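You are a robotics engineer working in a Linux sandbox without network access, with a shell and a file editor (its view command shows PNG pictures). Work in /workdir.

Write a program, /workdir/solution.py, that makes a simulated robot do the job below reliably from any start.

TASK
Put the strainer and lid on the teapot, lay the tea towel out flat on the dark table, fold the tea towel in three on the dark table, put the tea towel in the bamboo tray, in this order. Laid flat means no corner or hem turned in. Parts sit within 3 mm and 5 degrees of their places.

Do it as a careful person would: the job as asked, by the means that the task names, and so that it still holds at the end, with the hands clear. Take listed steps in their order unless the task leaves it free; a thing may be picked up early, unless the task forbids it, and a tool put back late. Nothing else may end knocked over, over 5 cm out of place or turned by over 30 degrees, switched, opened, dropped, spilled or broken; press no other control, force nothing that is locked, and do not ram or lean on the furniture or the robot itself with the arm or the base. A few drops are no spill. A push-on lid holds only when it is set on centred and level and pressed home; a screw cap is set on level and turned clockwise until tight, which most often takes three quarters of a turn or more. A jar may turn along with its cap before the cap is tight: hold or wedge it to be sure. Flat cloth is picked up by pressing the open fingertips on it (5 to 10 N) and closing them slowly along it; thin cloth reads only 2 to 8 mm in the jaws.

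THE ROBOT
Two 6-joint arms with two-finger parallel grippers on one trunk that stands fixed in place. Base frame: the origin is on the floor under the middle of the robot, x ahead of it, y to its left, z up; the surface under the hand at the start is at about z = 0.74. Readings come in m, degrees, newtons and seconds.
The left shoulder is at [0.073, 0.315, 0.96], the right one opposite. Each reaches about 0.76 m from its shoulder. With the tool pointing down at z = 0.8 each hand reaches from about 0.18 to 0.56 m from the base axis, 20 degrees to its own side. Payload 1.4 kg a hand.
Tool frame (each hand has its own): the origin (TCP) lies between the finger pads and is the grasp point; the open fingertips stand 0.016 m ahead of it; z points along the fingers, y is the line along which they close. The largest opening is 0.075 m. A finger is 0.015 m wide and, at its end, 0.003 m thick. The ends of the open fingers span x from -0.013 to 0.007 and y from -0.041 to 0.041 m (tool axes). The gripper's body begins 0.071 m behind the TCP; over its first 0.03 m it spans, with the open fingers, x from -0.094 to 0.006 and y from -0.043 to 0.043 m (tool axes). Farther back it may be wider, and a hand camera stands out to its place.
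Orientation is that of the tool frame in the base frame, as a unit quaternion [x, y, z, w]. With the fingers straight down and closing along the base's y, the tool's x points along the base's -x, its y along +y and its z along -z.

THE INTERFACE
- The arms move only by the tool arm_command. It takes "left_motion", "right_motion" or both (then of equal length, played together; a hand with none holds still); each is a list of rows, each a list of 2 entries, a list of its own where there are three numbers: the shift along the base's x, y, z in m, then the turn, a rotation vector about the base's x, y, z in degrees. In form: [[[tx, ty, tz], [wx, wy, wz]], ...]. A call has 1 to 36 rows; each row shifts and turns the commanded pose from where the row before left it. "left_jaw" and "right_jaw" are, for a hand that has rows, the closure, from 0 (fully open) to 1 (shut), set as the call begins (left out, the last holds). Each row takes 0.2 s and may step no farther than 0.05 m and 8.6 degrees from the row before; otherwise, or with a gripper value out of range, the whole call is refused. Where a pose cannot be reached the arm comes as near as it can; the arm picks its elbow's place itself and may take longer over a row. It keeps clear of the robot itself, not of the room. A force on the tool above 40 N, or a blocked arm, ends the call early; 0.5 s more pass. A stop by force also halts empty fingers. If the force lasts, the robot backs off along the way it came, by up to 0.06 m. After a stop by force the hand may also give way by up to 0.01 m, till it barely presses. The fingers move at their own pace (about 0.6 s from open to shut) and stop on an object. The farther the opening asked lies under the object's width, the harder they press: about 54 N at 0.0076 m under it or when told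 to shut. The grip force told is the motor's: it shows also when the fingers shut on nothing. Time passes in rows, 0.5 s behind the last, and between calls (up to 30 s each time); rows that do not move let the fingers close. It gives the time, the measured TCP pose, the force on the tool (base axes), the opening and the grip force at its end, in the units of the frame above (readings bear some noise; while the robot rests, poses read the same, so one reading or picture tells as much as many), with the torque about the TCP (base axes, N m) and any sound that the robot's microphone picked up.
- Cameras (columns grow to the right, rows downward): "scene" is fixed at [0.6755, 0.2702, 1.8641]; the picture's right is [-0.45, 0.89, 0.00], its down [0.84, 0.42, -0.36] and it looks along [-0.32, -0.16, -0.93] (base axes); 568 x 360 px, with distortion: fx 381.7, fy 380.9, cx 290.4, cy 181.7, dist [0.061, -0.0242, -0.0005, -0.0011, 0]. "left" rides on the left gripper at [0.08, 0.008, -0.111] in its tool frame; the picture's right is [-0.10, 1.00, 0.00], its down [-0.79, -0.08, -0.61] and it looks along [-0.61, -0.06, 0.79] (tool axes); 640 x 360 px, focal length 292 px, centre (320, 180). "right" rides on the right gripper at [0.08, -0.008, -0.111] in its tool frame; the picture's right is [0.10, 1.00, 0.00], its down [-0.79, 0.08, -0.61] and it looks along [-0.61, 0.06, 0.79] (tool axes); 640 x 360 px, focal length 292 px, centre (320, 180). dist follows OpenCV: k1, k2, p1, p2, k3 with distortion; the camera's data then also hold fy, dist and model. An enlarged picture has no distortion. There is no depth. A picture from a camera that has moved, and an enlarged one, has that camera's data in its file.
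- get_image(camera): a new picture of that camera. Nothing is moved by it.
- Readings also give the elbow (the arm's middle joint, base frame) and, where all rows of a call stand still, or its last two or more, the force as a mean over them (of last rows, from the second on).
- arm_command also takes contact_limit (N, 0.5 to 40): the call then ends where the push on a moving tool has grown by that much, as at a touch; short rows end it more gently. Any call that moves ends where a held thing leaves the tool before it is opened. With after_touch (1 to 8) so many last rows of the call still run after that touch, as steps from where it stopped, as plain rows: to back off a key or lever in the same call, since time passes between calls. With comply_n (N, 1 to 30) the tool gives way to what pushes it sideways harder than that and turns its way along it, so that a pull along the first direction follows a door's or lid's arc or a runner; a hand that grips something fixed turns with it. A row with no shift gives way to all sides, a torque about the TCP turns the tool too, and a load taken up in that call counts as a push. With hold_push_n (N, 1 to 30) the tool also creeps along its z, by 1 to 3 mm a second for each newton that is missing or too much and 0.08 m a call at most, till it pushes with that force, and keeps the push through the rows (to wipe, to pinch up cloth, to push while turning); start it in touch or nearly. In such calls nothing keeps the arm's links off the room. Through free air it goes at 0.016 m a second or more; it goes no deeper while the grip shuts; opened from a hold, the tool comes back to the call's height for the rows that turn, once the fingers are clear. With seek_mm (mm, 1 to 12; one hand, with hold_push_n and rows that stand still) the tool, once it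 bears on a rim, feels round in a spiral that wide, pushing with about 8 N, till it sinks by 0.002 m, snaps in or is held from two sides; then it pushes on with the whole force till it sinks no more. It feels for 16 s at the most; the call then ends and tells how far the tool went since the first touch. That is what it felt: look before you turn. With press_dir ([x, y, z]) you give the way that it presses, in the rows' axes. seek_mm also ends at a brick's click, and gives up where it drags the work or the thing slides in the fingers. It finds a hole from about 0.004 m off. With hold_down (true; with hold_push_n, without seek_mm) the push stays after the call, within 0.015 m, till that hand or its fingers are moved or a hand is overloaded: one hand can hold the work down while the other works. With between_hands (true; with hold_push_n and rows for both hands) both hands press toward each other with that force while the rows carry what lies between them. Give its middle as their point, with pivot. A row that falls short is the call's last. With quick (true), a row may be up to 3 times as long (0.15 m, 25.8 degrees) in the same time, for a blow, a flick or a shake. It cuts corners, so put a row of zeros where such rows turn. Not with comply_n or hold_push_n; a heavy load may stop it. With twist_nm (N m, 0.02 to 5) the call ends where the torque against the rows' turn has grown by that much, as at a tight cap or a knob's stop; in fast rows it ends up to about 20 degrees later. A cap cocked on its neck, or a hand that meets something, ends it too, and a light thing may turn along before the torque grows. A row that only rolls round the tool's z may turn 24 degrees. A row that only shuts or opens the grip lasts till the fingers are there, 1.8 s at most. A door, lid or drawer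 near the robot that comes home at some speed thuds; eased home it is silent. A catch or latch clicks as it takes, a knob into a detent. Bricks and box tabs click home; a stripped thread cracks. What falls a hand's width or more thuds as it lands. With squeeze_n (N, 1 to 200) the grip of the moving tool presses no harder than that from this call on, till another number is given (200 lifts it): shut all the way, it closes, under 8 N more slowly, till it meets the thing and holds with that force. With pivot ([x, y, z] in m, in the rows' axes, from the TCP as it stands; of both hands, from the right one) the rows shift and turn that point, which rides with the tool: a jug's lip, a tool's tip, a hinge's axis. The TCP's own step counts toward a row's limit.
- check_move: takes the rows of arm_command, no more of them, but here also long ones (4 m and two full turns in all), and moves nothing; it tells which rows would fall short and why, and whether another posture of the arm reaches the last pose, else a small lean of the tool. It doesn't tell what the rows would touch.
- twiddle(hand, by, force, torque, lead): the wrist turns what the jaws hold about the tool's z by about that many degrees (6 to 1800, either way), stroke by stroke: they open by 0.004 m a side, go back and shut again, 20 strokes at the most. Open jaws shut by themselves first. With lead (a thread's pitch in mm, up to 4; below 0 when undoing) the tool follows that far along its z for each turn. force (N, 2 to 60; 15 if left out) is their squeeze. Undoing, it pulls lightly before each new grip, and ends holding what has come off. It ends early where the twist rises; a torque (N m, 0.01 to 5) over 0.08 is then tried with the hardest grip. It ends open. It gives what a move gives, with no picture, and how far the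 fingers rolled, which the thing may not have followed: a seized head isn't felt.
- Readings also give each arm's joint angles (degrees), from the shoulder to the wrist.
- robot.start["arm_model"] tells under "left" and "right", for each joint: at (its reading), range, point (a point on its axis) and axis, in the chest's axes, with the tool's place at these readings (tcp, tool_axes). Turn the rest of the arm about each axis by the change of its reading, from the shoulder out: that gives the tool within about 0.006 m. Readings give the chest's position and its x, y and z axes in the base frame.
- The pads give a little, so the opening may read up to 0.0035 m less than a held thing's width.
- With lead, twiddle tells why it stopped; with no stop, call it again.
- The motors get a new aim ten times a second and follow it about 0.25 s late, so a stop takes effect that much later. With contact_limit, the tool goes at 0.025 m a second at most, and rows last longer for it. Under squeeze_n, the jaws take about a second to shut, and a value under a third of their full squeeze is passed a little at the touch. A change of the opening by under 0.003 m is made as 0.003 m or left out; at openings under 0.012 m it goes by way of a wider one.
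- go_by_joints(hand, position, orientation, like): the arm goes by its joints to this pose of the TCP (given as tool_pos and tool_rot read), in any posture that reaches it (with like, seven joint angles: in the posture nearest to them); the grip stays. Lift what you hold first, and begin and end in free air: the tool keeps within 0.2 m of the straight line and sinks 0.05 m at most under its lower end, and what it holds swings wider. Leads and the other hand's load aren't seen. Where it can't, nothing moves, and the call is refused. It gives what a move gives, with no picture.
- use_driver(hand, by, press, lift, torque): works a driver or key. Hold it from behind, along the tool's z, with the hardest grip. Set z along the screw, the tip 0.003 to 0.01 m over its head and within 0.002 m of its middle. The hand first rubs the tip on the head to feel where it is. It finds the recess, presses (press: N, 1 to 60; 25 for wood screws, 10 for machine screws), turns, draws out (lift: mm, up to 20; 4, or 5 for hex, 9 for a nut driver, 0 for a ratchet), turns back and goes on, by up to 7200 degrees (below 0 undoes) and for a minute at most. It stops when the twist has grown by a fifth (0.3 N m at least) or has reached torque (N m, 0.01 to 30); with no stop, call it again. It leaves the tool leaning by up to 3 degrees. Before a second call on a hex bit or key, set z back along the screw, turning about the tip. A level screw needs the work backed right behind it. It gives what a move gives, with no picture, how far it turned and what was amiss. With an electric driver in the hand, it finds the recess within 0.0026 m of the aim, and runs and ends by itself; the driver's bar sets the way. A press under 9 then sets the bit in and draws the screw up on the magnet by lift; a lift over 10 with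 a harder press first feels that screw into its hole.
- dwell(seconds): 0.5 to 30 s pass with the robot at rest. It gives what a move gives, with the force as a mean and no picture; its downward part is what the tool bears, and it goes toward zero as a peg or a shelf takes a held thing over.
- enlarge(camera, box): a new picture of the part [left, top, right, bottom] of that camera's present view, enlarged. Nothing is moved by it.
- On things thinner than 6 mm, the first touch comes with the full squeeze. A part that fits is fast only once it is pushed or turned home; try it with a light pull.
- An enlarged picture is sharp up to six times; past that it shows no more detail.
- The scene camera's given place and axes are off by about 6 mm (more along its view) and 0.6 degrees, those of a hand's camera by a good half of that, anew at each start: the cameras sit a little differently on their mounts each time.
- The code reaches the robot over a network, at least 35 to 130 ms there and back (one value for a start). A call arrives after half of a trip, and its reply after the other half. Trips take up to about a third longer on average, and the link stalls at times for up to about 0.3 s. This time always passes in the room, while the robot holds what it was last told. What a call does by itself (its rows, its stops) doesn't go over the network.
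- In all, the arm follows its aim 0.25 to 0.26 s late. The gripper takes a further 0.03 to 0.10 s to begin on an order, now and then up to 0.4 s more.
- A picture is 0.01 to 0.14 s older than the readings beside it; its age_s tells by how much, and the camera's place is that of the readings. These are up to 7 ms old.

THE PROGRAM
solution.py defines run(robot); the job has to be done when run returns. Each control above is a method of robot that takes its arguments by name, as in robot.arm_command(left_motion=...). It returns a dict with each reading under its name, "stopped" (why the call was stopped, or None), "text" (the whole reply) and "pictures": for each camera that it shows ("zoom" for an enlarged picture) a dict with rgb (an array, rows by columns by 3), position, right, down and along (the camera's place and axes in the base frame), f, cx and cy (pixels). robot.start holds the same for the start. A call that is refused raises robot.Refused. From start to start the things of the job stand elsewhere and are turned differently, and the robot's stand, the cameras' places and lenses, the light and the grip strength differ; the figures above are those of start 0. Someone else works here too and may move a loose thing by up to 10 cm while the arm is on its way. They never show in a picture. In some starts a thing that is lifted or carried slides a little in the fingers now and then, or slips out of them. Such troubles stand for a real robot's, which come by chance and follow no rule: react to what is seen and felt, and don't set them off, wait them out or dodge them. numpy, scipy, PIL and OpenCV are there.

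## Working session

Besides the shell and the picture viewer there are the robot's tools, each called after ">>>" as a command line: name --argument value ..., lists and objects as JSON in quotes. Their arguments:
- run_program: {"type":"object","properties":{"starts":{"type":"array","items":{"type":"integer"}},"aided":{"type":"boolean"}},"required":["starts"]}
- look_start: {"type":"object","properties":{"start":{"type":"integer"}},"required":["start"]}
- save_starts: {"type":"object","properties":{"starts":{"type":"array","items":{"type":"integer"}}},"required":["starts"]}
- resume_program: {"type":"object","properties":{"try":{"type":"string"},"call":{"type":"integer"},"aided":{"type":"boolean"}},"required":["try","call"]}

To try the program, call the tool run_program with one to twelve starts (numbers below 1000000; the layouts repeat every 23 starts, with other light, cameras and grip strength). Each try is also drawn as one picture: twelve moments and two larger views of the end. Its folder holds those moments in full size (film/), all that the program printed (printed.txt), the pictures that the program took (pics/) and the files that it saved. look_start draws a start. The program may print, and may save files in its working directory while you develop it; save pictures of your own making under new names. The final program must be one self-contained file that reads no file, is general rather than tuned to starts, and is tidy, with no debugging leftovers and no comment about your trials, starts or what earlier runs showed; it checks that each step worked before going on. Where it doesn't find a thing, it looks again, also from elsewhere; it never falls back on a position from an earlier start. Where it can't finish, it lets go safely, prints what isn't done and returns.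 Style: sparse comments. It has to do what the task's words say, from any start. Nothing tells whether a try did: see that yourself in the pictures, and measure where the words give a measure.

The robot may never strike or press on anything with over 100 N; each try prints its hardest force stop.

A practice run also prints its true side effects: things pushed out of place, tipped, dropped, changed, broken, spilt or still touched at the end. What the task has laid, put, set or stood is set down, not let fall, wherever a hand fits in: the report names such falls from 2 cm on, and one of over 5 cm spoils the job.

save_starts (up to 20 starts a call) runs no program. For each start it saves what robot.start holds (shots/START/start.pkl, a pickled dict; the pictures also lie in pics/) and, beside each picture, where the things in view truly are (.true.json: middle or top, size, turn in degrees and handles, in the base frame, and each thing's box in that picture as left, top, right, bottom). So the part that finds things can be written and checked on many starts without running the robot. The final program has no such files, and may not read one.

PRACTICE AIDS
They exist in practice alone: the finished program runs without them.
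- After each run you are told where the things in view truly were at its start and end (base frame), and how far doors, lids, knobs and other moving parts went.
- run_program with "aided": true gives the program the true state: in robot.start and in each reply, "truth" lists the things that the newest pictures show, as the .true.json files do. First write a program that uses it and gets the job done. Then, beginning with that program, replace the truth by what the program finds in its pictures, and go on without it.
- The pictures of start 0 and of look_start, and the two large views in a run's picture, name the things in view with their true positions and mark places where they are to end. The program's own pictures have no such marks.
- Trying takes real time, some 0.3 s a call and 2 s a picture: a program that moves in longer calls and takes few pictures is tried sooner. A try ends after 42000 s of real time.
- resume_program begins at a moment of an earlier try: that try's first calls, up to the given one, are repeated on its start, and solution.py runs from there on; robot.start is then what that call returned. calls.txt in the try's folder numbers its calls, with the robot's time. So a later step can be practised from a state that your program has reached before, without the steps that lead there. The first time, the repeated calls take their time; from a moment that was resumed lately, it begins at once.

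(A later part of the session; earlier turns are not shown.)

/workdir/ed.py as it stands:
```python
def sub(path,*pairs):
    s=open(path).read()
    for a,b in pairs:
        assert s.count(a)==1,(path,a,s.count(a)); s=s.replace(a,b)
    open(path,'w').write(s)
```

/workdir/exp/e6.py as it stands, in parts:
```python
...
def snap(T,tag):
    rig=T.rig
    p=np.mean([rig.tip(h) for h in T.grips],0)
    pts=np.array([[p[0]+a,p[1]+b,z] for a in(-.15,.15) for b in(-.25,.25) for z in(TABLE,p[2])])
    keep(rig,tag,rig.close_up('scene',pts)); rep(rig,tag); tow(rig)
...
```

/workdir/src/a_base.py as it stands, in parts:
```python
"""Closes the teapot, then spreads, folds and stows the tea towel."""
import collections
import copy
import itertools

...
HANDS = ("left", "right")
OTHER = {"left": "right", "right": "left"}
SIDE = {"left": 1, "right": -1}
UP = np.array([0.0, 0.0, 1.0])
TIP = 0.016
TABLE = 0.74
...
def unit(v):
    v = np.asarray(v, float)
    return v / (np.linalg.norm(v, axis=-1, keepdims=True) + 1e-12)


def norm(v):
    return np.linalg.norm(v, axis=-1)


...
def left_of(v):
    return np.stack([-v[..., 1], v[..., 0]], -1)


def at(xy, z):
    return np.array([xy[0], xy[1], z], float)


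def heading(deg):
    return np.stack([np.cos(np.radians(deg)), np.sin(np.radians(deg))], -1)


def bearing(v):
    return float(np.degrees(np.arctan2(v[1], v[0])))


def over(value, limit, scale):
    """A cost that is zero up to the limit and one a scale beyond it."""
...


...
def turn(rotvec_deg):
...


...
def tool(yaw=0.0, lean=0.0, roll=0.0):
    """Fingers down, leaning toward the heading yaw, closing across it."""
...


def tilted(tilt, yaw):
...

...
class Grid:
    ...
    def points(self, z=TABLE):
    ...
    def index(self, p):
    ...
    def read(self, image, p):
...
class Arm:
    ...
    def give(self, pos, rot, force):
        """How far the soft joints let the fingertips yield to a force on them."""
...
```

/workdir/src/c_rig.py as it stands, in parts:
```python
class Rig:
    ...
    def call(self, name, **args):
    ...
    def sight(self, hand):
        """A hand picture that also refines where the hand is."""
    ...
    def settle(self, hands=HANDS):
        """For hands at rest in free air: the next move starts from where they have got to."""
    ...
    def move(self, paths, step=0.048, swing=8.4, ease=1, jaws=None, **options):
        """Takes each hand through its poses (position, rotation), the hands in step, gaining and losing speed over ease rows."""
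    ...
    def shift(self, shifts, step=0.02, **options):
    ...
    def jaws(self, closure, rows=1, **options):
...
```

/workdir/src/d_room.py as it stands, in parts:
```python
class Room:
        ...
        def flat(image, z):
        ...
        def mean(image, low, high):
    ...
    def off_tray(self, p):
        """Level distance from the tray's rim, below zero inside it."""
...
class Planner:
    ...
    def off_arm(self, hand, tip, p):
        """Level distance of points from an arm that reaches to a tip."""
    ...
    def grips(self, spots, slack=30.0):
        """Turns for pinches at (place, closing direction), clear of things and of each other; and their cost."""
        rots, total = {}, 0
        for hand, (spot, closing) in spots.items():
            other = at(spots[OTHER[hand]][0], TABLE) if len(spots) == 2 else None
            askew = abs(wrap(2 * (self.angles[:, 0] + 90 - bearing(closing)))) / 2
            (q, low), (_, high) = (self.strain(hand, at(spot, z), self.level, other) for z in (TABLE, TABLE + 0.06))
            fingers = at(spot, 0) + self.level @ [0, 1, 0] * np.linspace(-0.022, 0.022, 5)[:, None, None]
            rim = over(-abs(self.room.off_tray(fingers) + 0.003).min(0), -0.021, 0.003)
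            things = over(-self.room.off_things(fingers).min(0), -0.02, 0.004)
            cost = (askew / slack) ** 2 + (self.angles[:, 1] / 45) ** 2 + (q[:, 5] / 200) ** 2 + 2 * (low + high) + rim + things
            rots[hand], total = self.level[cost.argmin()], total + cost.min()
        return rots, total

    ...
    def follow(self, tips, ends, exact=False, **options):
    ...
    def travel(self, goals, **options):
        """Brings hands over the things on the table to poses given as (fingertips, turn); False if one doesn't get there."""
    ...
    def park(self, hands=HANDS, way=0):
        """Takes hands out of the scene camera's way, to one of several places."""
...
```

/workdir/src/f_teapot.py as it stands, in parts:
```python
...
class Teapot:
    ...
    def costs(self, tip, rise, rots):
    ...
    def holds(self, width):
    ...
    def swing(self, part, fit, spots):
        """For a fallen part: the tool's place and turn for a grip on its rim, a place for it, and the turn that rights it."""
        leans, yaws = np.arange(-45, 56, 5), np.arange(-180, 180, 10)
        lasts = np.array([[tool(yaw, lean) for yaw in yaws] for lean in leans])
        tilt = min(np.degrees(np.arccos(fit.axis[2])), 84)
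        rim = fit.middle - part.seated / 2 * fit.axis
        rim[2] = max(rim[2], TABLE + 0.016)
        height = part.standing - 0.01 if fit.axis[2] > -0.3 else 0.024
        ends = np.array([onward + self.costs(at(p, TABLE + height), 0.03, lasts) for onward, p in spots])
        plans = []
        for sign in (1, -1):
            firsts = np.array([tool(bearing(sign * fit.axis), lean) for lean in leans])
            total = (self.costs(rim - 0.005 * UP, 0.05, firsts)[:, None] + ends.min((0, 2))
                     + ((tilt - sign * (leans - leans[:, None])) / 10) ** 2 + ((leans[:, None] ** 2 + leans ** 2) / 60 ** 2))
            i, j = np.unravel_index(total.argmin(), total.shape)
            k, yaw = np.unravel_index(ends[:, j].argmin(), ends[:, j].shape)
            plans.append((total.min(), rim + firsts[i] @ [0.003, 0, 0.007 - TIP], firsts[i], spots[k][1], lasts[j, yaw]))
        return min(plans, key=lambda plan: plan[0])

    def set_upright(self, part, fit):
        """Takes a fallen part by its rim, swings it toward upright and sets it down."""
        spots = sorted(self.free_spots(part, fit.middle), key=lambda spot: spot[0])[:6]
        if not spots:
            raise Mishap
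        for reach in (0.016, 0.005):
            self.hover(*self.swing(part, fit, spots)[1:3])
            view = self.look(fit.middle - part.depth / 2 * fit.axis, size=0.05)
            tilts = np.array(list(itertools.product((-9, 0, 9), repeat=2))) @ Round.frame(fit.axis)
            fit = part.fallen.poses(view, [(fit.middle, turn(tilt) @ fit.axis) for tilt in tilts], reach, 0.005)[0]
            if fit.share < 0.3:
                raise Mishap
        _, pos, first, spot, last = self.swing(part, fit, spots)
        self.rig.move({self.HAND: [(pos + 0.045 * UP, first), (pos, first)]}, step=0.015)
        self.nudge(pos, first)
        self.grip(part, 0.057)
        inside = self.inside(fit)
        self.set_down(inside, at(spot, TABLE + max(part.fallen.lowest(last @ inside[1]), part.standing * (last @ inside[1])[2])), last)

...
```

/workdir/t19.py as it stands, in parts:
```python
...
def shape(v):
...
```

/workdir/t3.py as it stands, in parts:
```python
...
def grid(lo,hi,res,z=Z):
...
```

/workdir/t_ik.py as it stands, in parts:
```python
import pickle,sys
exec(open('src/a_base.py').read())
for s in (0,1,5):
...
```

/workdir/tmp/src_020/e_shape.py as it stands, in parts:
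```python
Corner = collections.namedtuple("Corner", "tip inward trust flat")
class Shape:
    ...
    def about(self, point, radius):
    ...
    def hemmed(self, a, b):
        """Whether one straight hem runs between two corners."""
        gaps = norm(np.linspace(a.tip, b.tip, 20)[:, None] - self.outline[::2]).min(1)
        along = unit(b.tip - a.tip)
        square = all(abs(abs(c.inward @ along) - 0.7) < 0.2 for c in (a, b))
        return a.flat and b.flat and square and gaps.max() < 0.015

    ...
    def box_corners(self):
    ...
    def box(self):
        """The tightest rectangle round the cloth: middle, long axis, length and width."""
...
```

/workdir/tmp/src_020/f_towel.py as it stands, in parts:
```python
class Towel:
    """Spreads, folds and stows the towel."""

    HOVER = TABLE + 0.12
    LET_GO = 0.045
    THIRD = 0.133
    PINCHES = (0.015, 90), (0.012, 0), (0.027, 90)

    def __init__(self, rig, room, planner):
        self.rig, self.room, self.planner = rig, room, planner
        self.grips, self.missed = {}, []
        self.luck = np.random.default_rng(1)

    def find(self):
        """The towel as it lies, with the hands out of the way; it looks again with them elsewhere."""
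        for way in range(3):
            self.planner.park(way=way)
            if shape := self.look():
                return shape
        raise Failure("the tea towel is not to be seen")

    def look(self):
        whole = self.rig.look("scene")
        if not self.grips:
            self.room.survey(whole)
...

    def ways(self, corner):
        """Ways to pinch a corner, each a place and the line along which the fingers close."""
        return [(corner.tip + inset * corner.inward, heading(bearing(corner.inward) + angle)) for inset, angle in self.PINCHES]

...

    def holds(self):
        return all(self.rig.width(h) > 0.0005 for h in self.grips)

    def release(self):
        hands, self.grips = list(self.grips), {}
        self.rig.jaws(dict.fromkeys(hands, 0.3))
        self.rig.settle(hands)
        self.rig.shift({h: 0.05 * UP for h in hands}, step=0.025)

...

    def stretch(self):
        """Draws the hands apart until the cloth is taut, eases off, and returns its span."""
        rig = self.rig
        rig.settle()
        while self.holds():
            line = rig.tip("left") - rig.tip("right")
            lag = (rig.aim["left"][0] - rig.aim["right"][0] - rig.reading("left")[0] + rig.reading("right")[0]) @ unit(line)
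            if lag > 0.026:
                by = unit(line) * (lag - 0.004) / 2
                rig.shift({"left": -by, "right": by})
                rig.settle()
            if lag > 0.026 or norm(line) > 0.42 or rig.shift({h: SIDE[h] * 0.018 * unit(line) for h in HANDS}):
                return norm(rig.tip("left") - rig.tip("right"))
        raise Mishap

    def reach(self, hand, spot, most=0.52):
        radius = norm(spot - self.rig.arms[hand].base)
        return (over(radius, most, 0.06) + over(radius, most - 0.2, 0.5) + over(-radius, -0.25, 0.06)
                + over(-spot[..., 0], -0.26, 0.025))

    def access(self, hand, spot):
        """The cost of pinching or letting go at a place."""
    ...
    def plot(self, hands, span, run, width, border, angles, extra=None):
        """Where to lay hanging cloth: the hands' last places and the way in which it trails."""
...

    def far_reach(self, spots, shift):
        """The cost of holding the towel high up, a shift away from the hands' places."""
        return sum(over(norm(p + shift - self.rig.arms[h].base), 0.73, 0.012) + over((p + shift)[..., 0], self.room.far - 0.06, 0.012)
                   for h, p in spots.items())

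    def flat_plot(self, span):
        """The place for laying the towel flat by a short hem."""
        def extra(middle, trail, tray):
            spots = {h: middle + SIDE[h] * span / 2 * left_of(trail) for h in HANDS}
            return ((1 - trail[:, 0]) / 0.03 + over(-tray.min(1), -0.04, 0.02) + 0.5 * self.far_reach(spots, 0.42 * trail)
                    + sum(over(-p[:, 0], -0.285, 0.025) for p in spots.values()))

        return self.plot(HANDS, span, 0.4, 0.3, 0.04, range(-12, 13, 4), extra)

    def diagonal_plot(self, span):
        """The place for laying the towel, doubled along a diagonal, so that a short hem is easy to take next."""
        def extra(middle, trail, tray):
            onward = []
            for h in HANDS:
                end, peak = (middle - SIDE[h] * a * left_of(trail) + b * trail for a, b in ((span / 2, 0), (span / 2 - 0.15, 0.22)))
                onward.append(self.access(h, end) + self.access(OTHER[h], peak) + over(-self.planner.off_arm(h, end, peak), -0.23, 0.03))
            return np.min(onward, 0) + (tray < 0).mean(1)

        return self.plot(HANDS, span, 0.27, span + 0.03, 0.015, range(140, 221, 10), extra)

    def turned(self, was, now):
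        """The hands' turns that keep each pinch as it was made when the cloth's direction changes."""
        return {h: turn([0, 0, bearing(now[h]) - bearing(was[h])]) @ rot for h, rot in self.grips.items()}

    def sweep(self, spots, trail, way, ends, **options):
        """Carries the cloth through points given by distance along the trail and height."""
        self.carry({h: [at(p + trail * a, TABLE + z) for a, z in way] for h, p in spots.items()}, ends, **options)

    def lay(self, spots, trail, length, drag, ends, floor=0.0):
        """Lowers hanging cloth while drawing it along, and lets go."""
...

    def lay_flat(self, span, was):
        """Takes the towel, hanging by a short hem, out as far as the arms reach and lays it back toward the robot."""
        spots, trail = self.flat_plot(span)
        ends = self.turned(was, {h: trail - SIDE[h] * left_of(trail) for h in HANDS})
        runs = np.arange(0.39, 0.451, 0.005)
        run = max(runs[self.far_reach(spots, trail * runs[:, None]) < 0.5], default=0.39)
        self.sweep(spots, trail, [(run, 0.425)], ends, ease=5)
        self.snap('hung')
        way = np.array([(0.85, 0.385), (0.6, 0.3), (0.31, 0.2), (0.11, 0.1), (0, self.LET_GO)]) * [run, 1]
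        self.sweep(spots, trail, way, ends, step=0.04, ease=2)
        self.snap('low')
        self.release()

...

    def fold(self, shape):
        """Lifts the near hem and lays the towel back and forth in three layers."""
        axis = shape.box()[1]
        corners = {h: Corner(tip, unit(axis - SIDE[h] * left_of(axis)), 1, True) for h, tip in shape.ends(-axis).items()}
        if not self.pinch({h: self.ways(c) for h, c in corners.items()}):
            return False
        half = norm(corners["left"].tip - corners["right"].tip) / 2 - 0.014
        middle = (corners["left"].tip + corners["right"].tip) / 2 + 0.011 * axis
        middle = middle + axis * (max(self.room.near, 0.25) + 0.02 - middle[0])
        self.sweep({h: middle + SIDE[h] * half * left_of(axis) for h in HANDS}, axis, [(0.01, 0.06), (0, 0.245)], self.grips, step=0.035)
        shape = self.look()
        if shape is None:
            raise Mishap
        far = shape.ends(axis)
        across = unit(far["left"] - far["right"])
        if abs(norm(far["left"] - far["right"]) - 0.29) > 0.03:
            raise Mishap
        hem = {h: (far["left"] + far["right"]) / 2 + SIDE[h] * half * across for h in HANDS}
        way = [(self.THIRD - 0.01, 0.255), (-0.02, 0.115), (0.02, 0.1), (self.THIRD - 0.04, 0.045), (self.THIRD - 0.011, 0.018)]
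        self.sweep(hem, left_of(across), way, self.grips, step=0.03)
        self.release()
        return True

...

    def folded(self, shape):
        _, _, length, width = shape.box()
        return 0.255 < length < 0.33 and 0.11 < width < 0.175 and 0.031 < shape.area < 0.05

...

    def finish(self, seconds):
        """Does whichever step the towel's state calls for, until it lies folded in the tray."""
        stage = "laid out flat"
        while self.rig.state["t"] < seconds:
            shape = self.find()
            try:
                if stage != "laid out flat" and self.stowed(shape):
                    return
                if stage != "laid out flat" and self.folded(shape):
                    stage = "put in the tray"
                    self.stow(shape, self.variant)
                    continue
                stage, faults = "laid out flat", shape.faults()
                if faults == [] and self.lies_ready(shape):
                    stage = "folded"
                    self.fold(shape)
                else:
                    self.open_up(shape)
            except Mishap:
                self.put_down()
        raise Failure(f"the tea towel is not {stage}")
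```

```bash
cd /workdir; cat t41.py t40.py t34.py dev.py ed.py; cat src/e_round.py | sed -n 1,135p
```

```text
# re-run Towel.choose on logged looks: python3 t41.py RUN starts -> sheet
from sheet import *
from multiprocessing import Pool
def one(s):
    L=load(f'{sys.argv[1]}_start{s}'); start=dict(L['start']); start['pictures']={}
    class R: pass
    r=R(); r.start=start; rig=Rig(r); ims=[]
    for i,e in list(enumerate(e for e in L['log'] if e['tag']=='look'))[slice(*[int(x) if x else None for x in os.environ.get('R',':').split(':')])]:
        room=Room(); room.__dict__.update(e['room']); T=Towel(rig,room,Planner(rig,room)); v=e['v']
        c=v.point(np.array(v.rgb.shape[1::-1])/2,TABLE)[:2]; sh=Shape(v,Grid(c-.33,c+.33,.001))
        e['pick']={h:tuple(k) for h,k in T.choose(sh).items()}; im=crop(e,W); fl=sh.faults()
        cv2.putText(im,f"{s}.{i} {sh.area:.3f} {fl and len(fl)}",(3,12),0,0.42,(0,255,255),1); ims.append(im)
    return [np.hstack((ims[i:i+C]+[0*ims[0]]*C)[:C]) for i in range(0,len(ims),C)]
W=int(os.environ.get('W',150)); C=int(os.environ.get('C',12))
if __name__=='__main__': cv2.imwrite('tmp/m.png',np.vstack(sum(Pool(2).map(one,sys.argv[2:]),[])))
# lay_flat kinematics on all layouts
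from t12 import *
import io,contextlib
for n in range(23):
    st=pickle.load(open(f'shots/{n}/start.pkl','rb')); start.update(st); start['stopped']=None; start['text']=''
    f=Fake(); f.arms={h:Arm(start['arm_model'][h],np.array(start['chest position'])) for h in HANDS}
    rig=Rig(f); room=Room(); room.survey(View(start['pictures']['scene'])); room.lift('lid'); room.lift('strainer')
    if room.pot is None or room.tray is None: print(n,'unseen'); continue
    P=Planner(rig,room); T=Towel(rig,room,P); rig.width=lambda h:.002; T.snap=lambda t:log.append((t,[rig.tip(h).round(2) for h in HANDS],rig.rot('left')[:,2].round(1))); log=[]
    W=[]; ac=f.arm_command
    def g(**a):
        P0={h:(np.array(f.st[h+'_tool_pos']),Rotation.from_quat(f.st[h+'_tool_rot']).as_matrix()) for h in HANDS}
        if 'left_motion' in a and 'right_motion' in a:
            for k in range(len(a['left_motion'])):
                P0={h:(P0[h][0]+a[h+'_motion'][k][0],turn(a[h+'_motion'][k][1])@P0[h][1]) for h in HANDS}
                W.append(norm(np.subtract(*[p+R@f.arms[h].wrist for h,(p,R) in P0.items()])))
        return ac(**a)
    f.arm_command=g
    o=io.StringIO()
    with contextlib.redirect_stdout(o):
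        spots,trail=T.flat_plot(.276); was={h:unit([1,-SIDE[h]]) for h in HANDS}
        T.grips=P.grips({h:(spots[h],left_of(was[h])) for h in HANDS})[0]
        P.travel({h:(at(spots[h],TABLE),T.grips[h]) for h in HANDS}); print('MARK'); W.clear()
        T.stretch=lambda:.276
        T.spread_by({h:Corner(spots[h]-.015*was[h],was[h],1,True) for h in HANDS})
    L=o.getvalue().split('MARK')[1].strip().splitlines()
    print(n,'near %.3f'%room.near,'spots',spots['left'].round(3),spots['right'].round(3),round(bearing(trail)),'far',log[0][1][0],log[0][2],'end',log[1][2],'rows',[l.split()[1] for l in L[::2]],'margins',[float(l.split()[-1]) for l in L[:6]],'wrists %.2f'%min(W))
# dry run of the whole program with faked fits and logged towel views
from t12 import *
import os
src=open('solution.py').read().replace("with open('log.txt','a') as f: _b.print(*a,**k,file=f)","_b.print(*a,**k)").replace("'log.pkl'","'tmp/log.pkl'").replace("'moves.txt'","'tmp/moves.txt'")
g={}; exec(compile(src,'solution.py','exec'),g)
st=pickle.load(open(f'shots/{sys.argv[1]}/start.pkl','rb')); start.update(st); start['stopped']=None; start['text']=''; start.pop('truth',0)
class F2(Fake):
    def arm_command(s,**a):
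        import io,contextlib
        o=io.StringIO()
        with contextlib.redirect_stdout(o): r=Fake.arm_command(s,**a)
        for l in o.getvalue().splitlines():
            if float(l.split()[-1])<2: print('   !!',l)
        for h in HANDS:
            if h+'_jaw' in a: r[h+'_gripper_width']=max(.075*(1-a[h+'_jaw']),.008); r[h+'_gripper_force']=0
        r['t']=r['t']+.2*len(a.get('left_motion') or a['right_motion'])+.6
        return r
f=F2(); f.arms={h:Arm(start['arm_model'][h],np.array(start['chest position'])) for h in HANDS}
g['Rig'].learn=lambda *a,**k:None
def ff(s,v,m,a=UP,**k):
    if s in(g['POT'],g['FLANGE'],g['BELLY'],g['LID'],g['STRAINER']): return g['Fit'](1,m,a)
g['Round'].find=ff
g['Teapot'].holds=lambda s,p:True; g['Rig'].width=lambda s,h:.008 if np.random.rand()<.8 or sys._getframe(1).f_code.co_name!='pinch' else 0
if len(sys.argv)>2: g['Teapot'].place=lambda s,p:s.room.lift(p.name)
pic_=g['Rig'].picture
def pc(rig,c,b=None):
    l=dict(rig.latest); v=pic_(rig,c,b); rig.latest=l; return v
g['Rig'].picture=pc
seq=[('010_start9',i) for i in (0,2,4,6,8,11)]+[('011_start9',i) for i in (17,24)]+[('015_start9',1),('015_start9',9),('015_start9',15),('016_start9',6),('016_start9',13)]
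if len(sys.argv)>2:
    seq=[('011_start9',24),('015_start9',1),('016_start9',6),('016_start9',13),('016_start9',13)]
    g['Shape'].faults=lambda s:[] if s.area>.12 else None; g['Towel'].lies_ready=lambda T,s:True; g['Towel'].folded=lambda T,s:s.area<.045; g['Towel'].stowed=lambda T,s:len(seq)<2
def look(T):
    r,i=seq.pop(0); v=load(r)['log'][i]['v']; t=time.time(); s=g['Shape'](v,Grid([.15,-.65],[.85,.35],.001)); fl=s.faults()
    print('LOOK',r,i,round(s.area,3),np.round(s.box()[2:],3),fl and len(fl),T.folded(s),T.stowed(s),'cpu',round(time.process_time())); g['_LOG'].append(dict(tag='look')); return s
g['Towel'].look=look
g['run'](f)
import glob,pickle,sys,json,time
for _p in sorted(glob.glob('/workdir/src/*.py')):
    exec(compile(open(_p).read(),_p,'exec'))
from mont import mont
np.set_printoptions(precision=4, suppress=True, linewidth=200)
def mkview(d):
    v=View.__new__(View); v.__dict__.update(d); return v
def load(run):
    L=pickle.load(open(f'/workdir/runs/{run}/log.pkl','rb'))
    for e in L['log']:
        if 'view' in e: e['v']=mkview(e['view'])
    return L
def pic(path):
    d=json.load(open(path[:-4]+'.json')); d['rgb']=cv2.imread(path)[...,::-1]; return View(d)
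def bgr(im): return np.ascontiguousarray(im[...,::-1])
def sub(path,*pairs):
    s=open(path).read()
    for a,b in pairs:
        assert s.count(a)==1,(path,a,s.count(a)); s=s.replace(a,b)
    open(path,'w').write(s)


Fit = collections.namedtuple("Fit", "share middle axis")


class Round:
    """A round thing, known by its circular edges and the outline of its wall.

    Each edge has a radius and a height in mm, and shows when a face of the first slope is turned to the camera and one
    of the second slope is turned away. The wall has a radius and two heights.
    """

    def __init__(self, *edges, wall=None):
        self.edges, self.wall = np.array(edges) * [0.001, 0.001, 1, 1], wall and np.array(wall) / 1000

    @staticmethod
    def frame(axis):
        a = unit(np.cross(axis, [0.6, 0.8, 0.01]))
        return np.array([a, np.cross(axis, a)])

    def lowest(self, axis):
        """How far the thing reaches below its middle."""
        return (self.edges[:, 0] * norm(axis[:2]) - self.edges[:, 1] * axis[2]).max()

    def marks(self, eye, axis, count):
        """Points on the edges, the tangents there, and which of them show."""
        out = heading(np.arange(count) * 360 / count) @ self.frame(axis)
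        radius, height, *slopes = self.edges.T[..., None, None]
        points = out * radius + axis * height
        front, back = (dot(out * np.sin(s) + axis * np.cos(s), unit(eye - points)) for s in np.radians(slopes))
        marks = points.reshape(-1, 3), np.tile(np.cross(axis, out), (len(points), 1)), ((front > 0.04) & (back < 0)).ravel()
        if self.wall is None or abs(unit(eye) @ axis) > 0.85:
            return marks
        rays = eye - axis * (eye @ axis)
        sine = self.wall[0] / norm(rays)
        points = np.array([self.wall[0] * (side * np.cross(axis, unit(rays)) * np.sqrt(1 - sine ** 2) + unit(rays) * sine) + axis * height
                           for side in (1, -1) for height in np.linspace(*self.wall[1:], count // 4)])
        return [np.concatenate(pair) for pair in zip(marks, (points, 0 * points + axis, np.ones(len(points), bool)))]

    def cover(self, view, fit):
        """The pixels that the thing hides."""
        points, along, _ = self.marks(view.pos - fit.middle, fit.axis, 90)
        hull = cv2.convexHull(view.pixel(fit.middle + points + 0.001 * np.cross(along, fit.axis)).round().astype(np.int32))
        return cv2.fillConvexPoly(np.zeros(view.rgb.shape[:2], np.uint8), hull, 1) > 0

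    def trace(self, view, middle, axis, count=180):
        """The marks that face the camera: offsets from the middle, pixels and normals."""
        points, along, facing = self.marks(view.pos - middle, axis, count)
        px = view.pixel(middle + points[facing])
        return points[facing], px, unit(left_of(view.pixel(middle + points[facing] + 0.001 * along[facing]) - px))

    @staticmethod
    def slopes(view, sigma):
        """The gradients of brightness and colour, as complex numbers, relative to the brightness round about."""
        r, g, b = blur(view.rgb, sigma).transpose(2, 0, 1)
        rises = [np.dot([1j, 1], np.stack(np.gradient(c), -2)) for c in (g, 2 * (r - b), 3 * g - 1.5 * (r + b))]
        return np.array(rises) * sigma / (blur(g, 8) + 8)

    def search(self, view, guesses, reach, rise, shown):
        """A few poses near the guessed ones where many edges of the picture run along the marks."""
        slopes = self.slopes(view, max(1.2, 0.0005 * view.f[0] / norm(guesses[0][0] - view.pos)))
        edges = np.pad((slopes ** 2).sum(0) / ((abs(slopes) ** 2).sum(0) + 0.04 ** 2) * shown, 1)
        span = np.arange(-reach, reach + 1e-4, 0.001)
        shifts = np.array(list(itertools.product(span, span, np.arange(-rise, rise + 1e-4, 0.001))))
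        fits = []
        for middle, axis in guesses:
            points, _, normal = self.trace(view, middle, axis, 48)
            px = np.clip(view.pixel(middle + points + shifts[:, None]) + 1.5, 0, np.array(edges.shape[::-1]) - 1).astype(int)
            score = (edges[px[..., 1], px[..., 0]] @ (normal @ [1, -1j]) ** 2).real / np.sqrt(len(points) + 1)
            for _ in range(max(1, 4 // len(guesses))):
                best = shifts[score.argmax()]
                fits.append(Fit(score.max(), middle + best, axis))
                score[norm(shifts - best) < 0.0025] = -1
        return sorted(fits, key=lambda fit: -fit.share)[:8]

    def refine(self, view, slopes, shown, start, axis, height, play):
        """Fits the marks to the nearest edges; the share is that of the marks which were met."""
        scale, frame = view.f[0] / norm(start - view.pos), self.frame(axis)
        steps = np.linspace(-2, 2, 41)

        def read(image, px):
            return ndimage.map_coordinates(image, [px[..., 1], px[..., 0]], order=1)

        def gaps(v):
            px = view.pixel(start + v[:3] / 1000 + points @ turn(v[3:] @ frame).T)
            return dot(px - found, normal)[used] / max(scale * 0.0002, 0.5)

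        def residual(v):
            gap = gaps(v)
            return np.r_[gap / (1 + gap ** 2) ** 0.35, (start[2] + v[2] / 1000 - height) / 0.003, v[3:] / play]

        v = np.zeros(5)
        for width in [0.0016, 0.0012] * (play > 5) + [0.0008, 0.0006, 0.0004, 0.0003]:
            tilt = turn(v[3:] @ frame)
            points, px, normal = self.trace(view, start + v[:3] / 1000, tilt @ axis)
            points, visible = points @ tilt, read(shown, px) > 0.99
            line = px[:, None] + normal[:, None] * steps[:, None] * max(width * scale, 1)
            rise = norm(np.stack([(read(s, line) * (normal @ [1, -1j])[:, None]).real for s in slopes], -1))
            peak = np.pad((rise[:, 1:-1] > rise[:, :-2]) & (rise[:, 1:-1] >= rise[:, 2:]), ((0, 0), (1, 1)))
            worth = peak * np.sqrt(rise) * (rise > 0.012) * np.exp(-steps ** 2 / 2)
            found, used = line[np.arange(len(px)), worth.argmax(1)], visible & worth.any(1)
            v = optimize.least_squares(residual, v, max_nfev=15).x
        return Fit(np.exp(-gaps(v) ** 2 / 2).sum() / max(visible.sum(), 55), start + v[:3] / 1000, turn(v[3:] @ frame) @ axis)

    def find(self, view, middle, axis=UP, reach=0.008, play=0.4, hidden=False, least=0.38):
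        """The best fit near a guess, whose axis may be off by about play degrees; None if the thing isn't there."""
        shown = np.pad(np.ones(np.array(view.rgb.shape[:2]) - 6), 3) * np.logical_not(hidden)
        slopes = self.slopes(view, 1.2)
        starts = [middle] + [fit.middle for fit in self.search(view, [(middle, axis)], reach, 0.005, shown)]
        fit = max((self.refine(view, slopes, shown, start, axis, middle[2], play) for start in starts), key=lambda f: f.share)
        return fit if fit.share > least else None

    def poses(self, view, guesses, reach, rise=0.0):
        """Fits near any of many guessed poses (middle, axis), the best first."""
        shown = np.pad(np.ones(np.array(view.rgb.shape[:2]) - 6), 3)
        slopes = self.slopes(view, 1.2)
        fits = [self.refine(view, slopes, shown, middle, axis, middle[2], 6)
                for _, middle, axis in self.search(view, guesses, reach, rise, shown)]
        return sorted(fits, key=lambda fit: -fit.share)


def band(radius, top, bottom):
    """The edges of a short cylinder, seen from any side."""
    return (radius, top, 0, 180), (radius, top, 90, 0), (radius, bottom, 90, 180), (radius, bottom, 90, 0)


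SIDE_EDGES = (41.5, -16.2, 38, 51), (48.1, -24.4, 49, 80), (51.7, -45.3, 78, 100)
FLANGE_EDGES = (29, 0, 0, 180), (22.6, 0, 0, 180), (21.4, -1.2, -45, 180), (29, -10, 92, 180)
BELLY = Round(*SIDE_EDGES)
POT = Round(*SIDE_EDGES, (27.5, 0, 0, 180), (26, -1.3, -45, 180))
FLANGE = Round(*FLANGE_EDGES)
STRAINER = Round(*FLANGE_EDGES, (24.2, -57.2, 102, 180))
LID = Round((29, 0, 0, 180), (29, -4, 92, 180))
FALLEN_STRAINER = Round(*band(29, 0, -10), (22.6, 0, 0, 180), (24, -58, 98, 180), (22.5, -60, 180, 0), wall=(24.4, -18, -55))
FALLEN_LID = Round(*band(29, 0, -4), (29, -4, 180, 90))
```

```bash
cd /workdir; cp -r src tmp/src_021pre; cat > /tmp/edit1.py <<'EOF'
from ed import sub
import re
p='src/f_towel.py'
s=open(p).read()
def cut(s,a,b,new):
    i=s.index(a); j=s.index(b,i) if b else len(s)
    return s[:i]+new+s[j:]
s=cut(s,'    LET_GO = 0.045','    def find(self)','''    LET_GO = 0.04
    THIRD = 0.133
    # Ways to pinch: how far in, the angle between the fingers' line and the way in, and the closure to begin with.
    FLAT = (0.017, 90, 0.3), (0.017, 65, 0.5), (0.014, 45, 0.5), (0.015, 90, 0.5)
    BUNCHED = (0.015, 90, 0.5), (0.027, 90, 0.4), (0.012, 0, 0.5), (0.02, 60, 0.3)
    LAYERED = (0.026, 90, 0), (0.026, 0, 0), (0.026, 90, 0), (0.026, 0, 0)

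    def __init__(self, rig, room, planner):
        self.rig, self.room, self.planner = rig, room, planner
        self.grips, self.corners, self.missed, self.done = {}, {}, [], []
        self.luck = np.random.default_rng(1)

''')
s=cut(s,'    def ways(self, corner)','    def holds(self)','''    def ways(self, pick, hand):
        """Ways for a hand to pinch its corner: a place, the line along which the fingers close, and their closure."""
        c = pick[hand]
        side = np.sign(left_of(c.inward) @ (pick[OTHER[hand]].tip - c.tip)) if len(pick) == 2 else 1
        return [(c.tip + inset * c.inward, heading(bearing(c.inward) + side * angle), closure)
                for inset, angle, closure in (self.FLAT if c.flat else self.BUNCHED)]

    def press(self, spots, rots, force):
        """Sets open fingertips on the cloth and leans on them; returns the hands that got there."""
        rig = self.rig

        def pose(h, z):
            floor = TABLE + 0.006 * (self.room.off_tray(spots[h][0]) < 0)
            return at(spots[h][0], floor + z) - TIP * rots[h][:, 2], rots[h]

        def pressed(h):
            pos, rot = pose(h, -0.006)
            return pos - rig.arms[h].give(pos, rot, force * UP), rot

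        rig.move({h: [pose(h, 0.022)] for h in spots}, step=0.04, jaws={h: spot[2] for h, spot in spots.items()})
        rig.settle(spots)
        hands = [h for h in spots if norm(rig.tip(h)[:2] - spots[h][0]) < 0.015]
        if hands and rig.move({h: [pose(h, 0), pressed(h)] for h in hands}, step=0.008) and len(hands) == 2:
            for h in hands:
                rig.move({h: [pressed(h)]}, step=0.008)
        return hands

    def pinch(self, pick, ways=None, slack=30.0, least=(0.00135, 0.0008), force=6):
        """Pinches the cloth up at each hand's corner, trying its ways in turn; lets go if one hand has no luck."""
        rig, spots, down = self.rig, {}, False
        self.corners, rounds = pick, list(zip(*(ways or self.ways(pick, h) for h in pick)))
        for tries in rounds:
            hands = [h for h in pick if h not in self.grips]
            spots.update({h: way for h, way in zip(pick, tries) if h in hands})
            rots, cost = self.planner.grips(spots, slack)
            if cost > 12:
                continue
            if down:
                rig.move({h: [(rig.pos(h) + 0.015 * UP, rig.rot(h))] for h in hands}, step=0.04)
            elif self.planner.travel({h: (at(spots[h][0], self.HOVER), rots[h]) for h in hands}, jaws={h: spots[h][2] for h in hands}):
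                for h in hands:
                    rig.sight(h)
            else:
                break
            down = True
            if hands := self.press({h: spots[h] for h in hands}, rots, force):
                rig.jaws(dict.fromkeys(hands, 1), rows=2)
            self.grips.update({h: rots[h] for h in hands if rig.width(h) >= least[tries is rounds[-1]]})
            if len(self.grips) == len(pick):
                self.missed = []
                return True
        self.missed += [c.tip for h, c in pick.items() if h not in self.grips]
        if down:
            self.grips = rots
            self.release()
        return False

''')
s=cut(s,'    def release(self)','    def stretch(self)','''    def release(self, closure=0.3):
        hands, self.grips = list(self.grips), {}
        self.rig.jaws(dict.fromkeys(hands, closure))
        self.rig.settle(hands)
        self.rig.shift({h: 0.05 * UP for h in hands}, step=0.025)

    def carry(self, tips, ends, **options):
        """Takes the held cloth along a path, going on after a stop unless it has slipped."""
        for _ in range(3):
            stopped = self.planner.follow(tips, ends, **options)
            if not self.holds():
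                raise Mishap
            gaps = np.max([norm(np.array(points) - self.rig.tip(h)) for h, points in tips.items()], 0)
            if not stopped or gaps[-1] < 0.02:
                return
            tips = {h: points[min(gaps.argmin() + 1, len(points) - 1):] for h, points in tips.items()}
        if gaps[-1] > 0.05:
            raise Mishap

    def put_down(self):
        """Lays down whatever is still held, trailing it out if it hangs from one of two hands."""
        rig = self.rig
        lost = [h for h in self.grips if rig.width(h) <= 0.0005]
        self.grips = {h: rot for h, rot in self.grips.items() if h not in lost}
        if lost:
            self.planner.park(lost)
        if lost and self.grips:
            with contextlib.suppress(Mishap):
                self.trail_out(*self.grips)
        if self.grips and self.holds():
            spots = self.plot(list(self.grips), 0.2 * (len(self.grips) - 1), 0.2, 0.2, 0.1, range(-90, 91, 30))[0]
            self.planner.follow({h: [at(p, max(rig.tip(h)[2], TABLE + 0.1)), at(p, TABLE + 0.02)] for h, p in spots.items()}, self.grips)
        if self.grips:
            self.release()

''')
s=s.replace("over(-spot[..., 0], -0.26, 0.025)","over(-spot[..., 0], -0.275, 0.025)")
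s=cut(s,'    def far_reach(self','    def sweep(self','''    def far_reach(self, spots, shift):
        """The cost of holding the towel high up, a shift away from the hands' places."""
        return sum(over(norm(p + shift - self.rig.arms[h].base), 0.73, 0.012) + over((p + shift)[..., 0], self.room.far - 0.05, 0.012)
                   for h, p in spots.items())

    def flat_plot(self, span):
        """The place for laying the towel flat by a short hem."""
        def extra(middle, trail, tray):
            spots = {h: middle + SIDE[h] * span / 2 * left_of(trail) for h in HANDS}
            return ((1 - trail[:, 0]) / 0.04 + over(-tray.min(1), -0.04, 0.02) + 0.15 * self.far_reach(spots, 0.445 * trail)
                    + sum(over(-p[:, 0], -0.29, 0.025) for p in spots.values()))

        return self.plot(HANDS, span, 0.4, 0.3, 0.04, range(-20, 21, 4), extra)

    def interim_plot(self, span, run, border, angles, peak):
        """A place from which a short hem, between one held corner and a peak (inward, along), is easy to take next."""
        def extra(middle, trail, tray):
            onward = []
            for h in HANDS:
                ends = [middle + SIDE[h] * np.sign(trail[:, :1]) * (span / 2 - a) * left_of(trail) + b * trail for a, b in ((0, 0), peak)]
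                onward += [self.access(g, ends[0]) + self.access(OTHER[g], ends[1]) + over(-self.planner.off_arm(g, *ends), -0.23, 0.03)
                           + over(-self.planner.off_arm(OTHER[g], *ends[::-1]), -0.23, 0.03) for g in HANDS]
            return np.min(onward, 0) + (tray < 0).mean(1)

        return self.plot(HANDS, span, run, span + 0.03, border, angles, extra)

    def turned(self, inward):
        """The hands' turns that keep each pinch as it was made when the way into the cloth changes."""
        return {h: turn([0, 0, bearing(inward[h]) - bearing(self.corners[h].inward)]) @ rot for h, rot in self.grips.items()}

''')
s=cut(s,'    def lay_flat(self','    def fold(self','''    def lay_flat(self, span):
        """Takes the towel, hanging by a short hem, out as far as the arms reach and lays it back toward the robot."""
        spots, trail = self.flat_plot(span)
        runs = np.arange(0.39, 0.461, 0.005)
        run = max(runs[self.far_reach(spots, trail * runs[:, None]) < 0.5], default=0.39)
        roll, wipe = self.variant('roll', (0, 55)), self.variant('wipe', (0, 1))
        hung = self.turned({h: heading(bearing(trail) - SIDE[h] * (45 + roll)) for h in HANDS})
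        ends = self.turned({h: trail - SIDE[h] * left_of(trail) for h in HANDS})
        ends = {h: turn(15 * at(left_of(trail), 0)) @ rot for h, rot in ends.items()}
        middle = (spots["left"] + spots["right"]) / 2
        rocks = [(0.17, 0.47, 20), (0.26, 0.47, -20), (run - 0.1, 0.46, 0), (run, 0.43, 0)]
        self.carry({h: [at(middle + a * trail, TABLE + z) + SIDE[h] * span / 2 * tilted(90 - slant, bearing(trail) + 90)
                        for a, z, slant in rocks] for h in HANDS}, hung, ease=3)
        self.snap('hung')
        way = np.array([(0.85, 0.385), (0.6, 0.3), (0.31, 0.2), (0.11, 0.1), (0, self.LET_GO)]) * [run, 1]
        self.sweep(spots, trail, way, ends, step=0.04, ease=2)
        if wipe:
            self.sweep(spots, trail, [(0, 0.015), (0.022, 0.01), (0, 0.03)], ends, step=0.015)
        self.snap('low')
        self.release()

    def trail_out(self, hand):
        """Hangs the towel by one corner and trails it out on the table."""
        def extra(middle, trail, tray):
            return self.access(OTHER[hand], middle + trail * 0.47) + self.reach(hand, middle + trail * 0.5, 0.62) + 0.5 * (tray < 0).mean(1)

        spots, trail = self.plot([hand], 0, 0.5, 0.2, 0.05, -SIDE[hand] * np.arange(45, 136, 15), extra)
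        ends, tip = self.turned({hand: trail}), self.rig.tip(hand)
        start = spots[hand] + trail * 0.5
        self.carry({hand: [at(tip, max(tip[2], TABLE + 0.15)), at((tip[:2] + start) / 2, TABLE + 0.45)]}, ends)
        self.lay(spots, trail, 0.47, 0.03, ends)

    def spread(self):
        """Hangs the towel between the two held corners, feels which they are, and lays it down."""
        apart = min(norm(self.corners["left"].tip - self.corners["right"].tip) - 0.05, 0.38)
        spots, trail = self.flat_plot(min(apart, 0.27))
        middle = (spots["left"] + spots["right"]) / 2 + 0.1 * trail
        self.carry({h: [at(self.rig.tip(h), TABLE + 0.1), at(middle + [0, SIDE[h] * apart / 2], TABLE + 0.44)] for h in HANDS},
                   self.turned({h: [0.8, -SIDE[h]] for h in HANDS}))
        span = self.stretch()
        if span < 0.33:
            self.lay_flat(span)
        elif span < 0.415:
            spots, trail = self.interim_plot(span, 0.37, 0.06, range(-50, 51, 10), (0, 0.27))
            self.lay(spots, trail, 0.29, 0.08, self.turned({h: trail - SIDE[h] * left_of(trail) for h in HANDS}), 0.025)
        else:
            spots, trail = self.interim_plot(span, 0.27, 0.015, range(140, 221, 10), (0.15, 0.22))
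            self.lay(spots, trail, 0.23, 0.11, self.turned({h: SIDE[h] * left_of(trail) for h in HANDS}))

    def worth(self, shape, a, b):
        """How much hanging the towel between a left and a right corner should open it."""
        apart, trust = norm(a.tip - b.tip), a.trust * b.trust
        behind = (shape.cells - a.tip) @ left_of(unit(a.tip - b.tip))
        astride = np.interp(min((behind > 0.02).sum(), (behind < -0.02).sum()) * shape.grid.cell ** 2, [0.0003, 0.0015], [0, 1])
        crumpled = np.interp(shape.area, [0.048, 0.058], [1, 0])
        if apart > 0.44:
            return trust * (0.2 + 0.5 * max(crumpled, astride))
        if apart > 0.33:
            return trust * (0.1 + 0.65 * max(crumpled, astride * (shape.area < 0.064)))
        if shape.area > 0.095 and not (a.flat and b.flat):
            worth = 0.25
        elif 0.245 < apart < 0.32 and shape.hemmed(a, b):
            worth = 1.6 if a.flat and b.flat else 1.2 * max(trust, 0.5)
        else:
            short = np.interp(apart, [0.19, 0.245, 0.25], [0.4 * crumpled, crumpled, 1])
            worth = trust * short * (1 - 0.7 * astride * (1 - crumpled))
        return worth * np.interp(behind.mean(), [0, 0.06], [1, 0.45])

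    def options(self, shape):
        """Corners for one hand or for both, with their worth."""
        corners = shape.corners()
        corners = [c._replace(trust=max(c.trust, 0.8)) if any(norm(c.tip - d.tip) > 0.44 for d in corners) else c for c in corners]
        if shape.area > 0.085:
            corners = [c for c in corners if c.trust > 0.6]
            corners += [c for c in shape.box_corners() if all(norm(c.tip - d.tip) > 0.03 for d in corners)]
        extent = norm(shape.hull - shape.middle).max()
        for h in HANDS:
            edge = shape.outline[self.access(h, shape.outline).argmin()]
            for c in corners + [Corner(edge, unit(shape.about(edge, 0.04).mean(0) - edge), 0, False)]:
                worth = 0.17 * c.trust + 0.15 * (norm(c.tip - shape.middle) / extent) ** 2
                yield worth * np.interp(shape.area, [0.035, 0.06], [1, 0.35]), {h: c}
        for a, b in itertools.permutations(corners, 2):
            if shape.area > 0.027 and norm(a.tip - b.tip) > 0.19 and a.tip[1] > b.tip[1] - 0.08:
                yield self.worth(shape, a, b), {"left": a, "right": b}

    @staticmethod
    def kind(pick):
        """One corner, or two that span a short hem, a long hem or a diagonal."""
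        return int(np.digitize(norm(np.ptp([c.tip for c in pick.values()], axis=0)), [0.1, 0.33, 0.44]))

    def choose(self, shape):
        """The most promising corners; a kind of step that was just repeated counts for less."""
        def merit(worth, pick):
            repeats = len(list(itertools.takewhile(self.kind(pick).__eq__, self.done[::-1])))
            return worth * 0.6 ** repeats - sum(0.15 * self.access(h, c.tip + 0.015 * c.inward)
                                                + 0.1 * sum(norm(c.tip - p) < 0.04 for p in self.missed) for h, c in pick.items())

        options = sorted(((merit(*option), option[1]) for option in self.options(shape)), key=lambda o: -o[0])[:12]
        return max(options, key=lambda o: o[0] + self.luck.normal(0, 0.015)
                   - 0.06 * self.planner.grips({h: self.ways(o[1], h)[0] for h in o[1]})[1])[1]

    def open_up(self, shape):
        pick = self.choose(shape)
        if self.pinch(pick):
            self.done.append(self.kind(pick))
            self.spread() if len(pick) == 2 else self.trail_out(*pick)

''')
s=s.replace("if not self.pinch({h: self.ways(c) for h, c in corners.items()}):","if not self.pinch(corners):")
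s=cut(s,'    def folded(self','    def finish(self','''    def folded(self, shape, fill=0.87):
        _, _, length, width = shape.box()
        return 0.265 < length < 0.325 and 0.122 < width < 0.168 and shape.area > fill * length * width

    def stowed(self, shape):
        return self.folded(shape, 0.8) and self.room.off_tray(shape.hull).max() < 0.002

    def stow(self, shape):
        """Hangs the folded towel by all layers of one end and lays it along the tray."""
        middle, axis, length, _ = shape.box()
        axis = axis * np.sign(axis[1])
        end = Corner(middle - axis * length / 2, axis, 1, False)
        ways = self.variant('stow', (self.LAYERED, self.LAYERED[::-1], ((0.022, 90, 0.3),) + self.LAYERED))
        ways = [(end.tip + inset * axis, heading(bearing(axis) + angle), closure) for inset, angle, closure in ways]
        if not self.pinch({"right": end}, ways, 12, (0.0068, 0.0068), 9):
            return
        self.snap('pinched')
        centre, trail, _ = self.room.tray
        spots, ends = {"right": centre - 0.125 * trail}, self.turned({"right": trail})
        self.carry({"right": [at(end.tip + 0.035 * axis, TABLE + 0.1), at(end.tip + 0.075 * axis, TABLE + 0.32)]}, self.grips, step=0.035)
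        self.sweep(spots, trail, [(0.34, 0.32)], ends)
        self.rig.call("dwell", seconds=0.8)
        self.snap('hung')
        self.sweep(spots, trail, [(0.34, 0.28), (0.24, 0.225), (0.12, 0.13), (0.04, 0.05), (0, 0.012)], ends, step=0.03)
        self.snap('low')
        if self.variant('smooth', (0, 1)):
            self.rig.shift({"right": -0.02 * UP}, step=0.01)
        self.release(0)

''')
s=s.replace("self.stow(shape, self.variant)","self.stow(shape)")
open(p,'w').write(s)
sub('src/a_base.py',("import collections\n","import collections\nimport contextlib\n"))
sub('src/d_room.py',("for hand, (spot, closing) in spots.items():","for hand, (spot, closing, _) in spots.items():"),
 ('"""Turns for pinches at (place, closing direction), clear','"""Turns for pinches at (place, closing direction, closure), clear'))
sub('src/e_shape.py',('''        """Whether one straight hem runs between two corners."""''','''        """Whether one straight hem runs between two corners, of which at least one lies flat."""'''),
 ("for c in (a, b))\n        return a.flat and b.flat and square and gaps.max() < 0.015","for c in (a, b) if c.flat)\n        return (a.flat or b.flat) and square and gaps.max() < 0.015"))
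s=open('src/f_teapot.py').read()
s=cut(s,'        plans = []\n        for sign in (1, -1):','    def set_upright','''        # Where no good swing is to be had, the part is only turned to lie across the arm.
        along = np.array([(heading(yaws) @ unit(p[:2] - self.rig.arms[self.HAND].base)) ** 2 for _, p in spots])[:, None]
        plans, upright = [], (leans / 60) ** 2
        for sign in (1, -1):
            firsts = np.array([tool(bearing(sign * fit.axis), lean) for lean in leans])
            swung = sign * (leans - leans[:, None])[:, None, :, None]
            total = ((self.costs(rim - 0.005 * UP, 0.05, firsts) + upright)[:, None, None, None] + ends + upright[:, None]
                     + np.minimum(((tilt - swung) / 10) ** 2, 5 + (swung / 5) ** 2 + 4 * along))
            i, k, j, yaw = np.unravel_index(total.argmin(), total.shape)
            plans.append((total.min(), rim + firsts[i] @ [0.003, 0, 0.007 - TIP], firsts[i], spots[k][1], lasts[j, yaw]))
        return min(plans, key=lambda plan: plan[0])

''')
open('src/f_teapot.py','w').write(s)
EOF
PYTHONPATH=. python3 /tmp/edit1.py && cat t55.py && cat src/b_see.py | sed -n 1,60p; cat build.py sheet.py
```

```text
# feasibility of set_upright; and nominal costs
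from dev import *
def world(n):
    st=pickle.load(open(f'shots/{n}/start.pkl','rb'))
    class R: pass
    r=R(); r.start=st; rig=Rig(r); room=Room(); room.survey(View(st['pictures']['scene'])); P=Planner(rig,room); return rig,room,P,Teapot(rig,room,P)
if __name__=='__main__':
  for n in range(23):
    rig,room,P,K=world(n)
    if room.pot is None or room.tray is None or len(room.parts)<2: print(n,'unseen'); continue
    nominal=[round(K.turns(p,at(room.parts[p.name],TABLE+p.standing),K.home(p)+.01*(p.name=='lid')*UP)[2],1) for p in K.PARTS]
    part=K.PARTS[0]; p=room.parts['strainer'][:2]; spots=sorted(K.free_spots(part,at(p,.8)),key=lambda s:s[0])[:6]
    print(n,p.round(2),nominal,len(spots),[int(K.swing(part,Fit(1,at(p,.769)+.03*tilted(84.5,h),tilted(84.5,h)),spots)[0]) for h in range(0,360,20)])


def blur(image, sigma):
    return cv2.GaussianBlur(np.asarray(image, np.float32), (0, 0), sigma)


def disc(radius):
    return cv2.getStructuringElement(cv2.MORPH_ELLIPSE, (2 * radius + 1,) * 2)


def morph(mask, operation, radius):
    return cv2.morphologyEx(mask.astype(np.uint8), operation, disc(radius)) > 0


def blobs(mask, least=1):
    """The connected parts of a mask, largest first."""
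    _, labels, stats, _ = cv2.connectedComponentsWithStats(mask.astype(np.uint8))
    order = 1 + np.argsort(-stats[1:, cv2.CC_STAT_AREA])
    return [labels == k for k in order[:12] if stats[k, cv2.CC_STAT_AREA] >= least]


class Colours:
    """Masks of a picture by log colour ratios, which shading leaves alone."""

    def __init__(self, rgb, sigma=1.0):
        r, self.light, b = np.log(blur(rgb, sigma) + 1).transpose(2, 0, 1)
        self.warm, self.leafy = r - b, self.light - (r + b) / 2
        lit = self.light > 3.2
        self.blue = lit & (self.warm < -0.27) & (self.leafy > -0.07) & (self.light > 3.7)
        self.green = lit & (self.leafy > 0.075) & (abs(self.warm) < 0.2)
        self.bamboo = lit & (self.warm > 0.5) & (self.leafy > 0.06)
        self.wood = lit & (self.warm > 0.13) & (self.leafy < 0.03)


FINGERS = np.s_[205:235, np.r_[212:228, 412:428]]


def balance(view, on_hand):
    """Gains that undo a camera's colour cast, judged by the open fingers or by the table."""
    colours = Colours(view.rgb, 0.7)
    if on_hand:
        warm, leafy = 0.044 - np.median(colours.warm[FINGERS]), -0.011 - np.median(colours.leafy[FINGERS])
    else:
        table = Grid([0.3, -0.6], [0.75, 0.6], 0.004).points()
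        warm, leafy = 0.339 - np.median(view.sample(colours.warm, table)), -0.033 - np.median(view.sample(colours.leafy, table))
    return np.exp([warm / 2 - leafy, 0, -warm / 2 - leafy])


def grain(view, grid):
    """The table's grain from above, at even contrast, and its mask."""
    colours = Colours(view.rgb, 1.5)
    points = grid.points()
    steep = norm(points - view.pos) < 2.1 * (view.pos[2] - TABLE)
    wood = morph(morph(colours.wood, cv2.MORPH_OPEN, 3), cv2.MORPH_ERODE, 3)
    mask = ((view.sample(wood.astype(np.float32), points) > 0.99) & steep).astype(np.float32)
    image = blur(view.rgb, max(0.3, 0.4 * grid.cell * view.f[0] / (view.pos[2] - TABLE)))
    level = view.sample(np.log(np.maximum(image[..., 0] - 0.6 * image[..., 2], 0) + 8), points)

    def mean(values, across, along):
        sigma = np.array([across, along]) / grid.cell
import sys,glob
files=sorted(glob.glob('src/*.py'))+(['exp/_dev.py',sys.argv[1]] if len(sys.argv)>1 else [])
open('solution.py','w').write(''.join(open(f).read() for f in files))
compile(open('solution.py').read(),'solution.py','exec')
# python3 sheet.py RUNNO starts... : ortho views (robot at bottom, +y left) with picks; env W (px), C (columns), R (a:b looks)
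from dev import *
import os
def ortho(e,cell):
    mid=(e['room']['ends'].mean() if 'room' in e else 0)
    G=Grid((0.17,mid-.55),(0.8,mid+.33),cell); im=bgr(e['v'].sample(e['v'].rgb,G.points(0.743))).copy()
    ix=lambda p:tuple(int(round(a)) for a in G.index(p)[::-1])
    for h,c in e.get('pick',{}).items(): cv2.circle(im,ix(c[0]+c[1]*0.015),int(0.016/cell),(0,0,255) if h=='right' else (0,255,0),2)
    return np.ascontiguousarray(im[::-1,::-1])
def crop(e,W):
    t=e.get('truth'); v=e['v']; c=v.point(np.array(v.rgb.shape[1::-1])/2,TABLE)[:2]
    G=Grid(c-[.26,.29],c+[.26,.29],.58/W); im=bgr(v.sample(v.rgb,G.points(0.743))).copy(); ix=lambda p:tuple(int(round(a)) for a in G.index(p)[::-1])
    for h,k in e.get('pick',{}).items(): cv2.circle(im,ix(k[0]+k[1]*0.015),int(0.018/G.cell),(0,0,255) if h=='right' else (0,255,0),2)
    return cv2.resize(np.ascontiguousarray(im[::-1,::-1]),(W,int(W*.9)))
if __name__=='__main__':
    run=sys.argv[1]; rows=[]; W=int(os.environ.get('W',170)); C=int(os.environ.get('C',11)); R=slice(*[int(x) if x else None for x in os.environ.get('R',':').split(':')])
    for s in sys.argv[2:]:
        ims=[]
        for i,e in list(enumerate(e for e in load(f'{run}_start{s}')['log'] if e['tag']=='look'))[R]:
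            im=crop(e,W); t=e.get('truth'); did=''.join(w[0] if w!='lay_flat' else 'F' for w in e.get('did','').split()).replace('lt','t')
            cv2.putText(im,f"{s}.{i} {t['lies_open'] if t else ''} {did}",(3,12),0,0.42,(0,255,255),1); ims.append(im)
        for i in range(0,len(ims),C): rows.append(np.hstack((ims[i:i+C]+[0*ims[0]]*C)[:C]))
    cv2.imwrite('tmp/m.png',np.vstack(rows))
```

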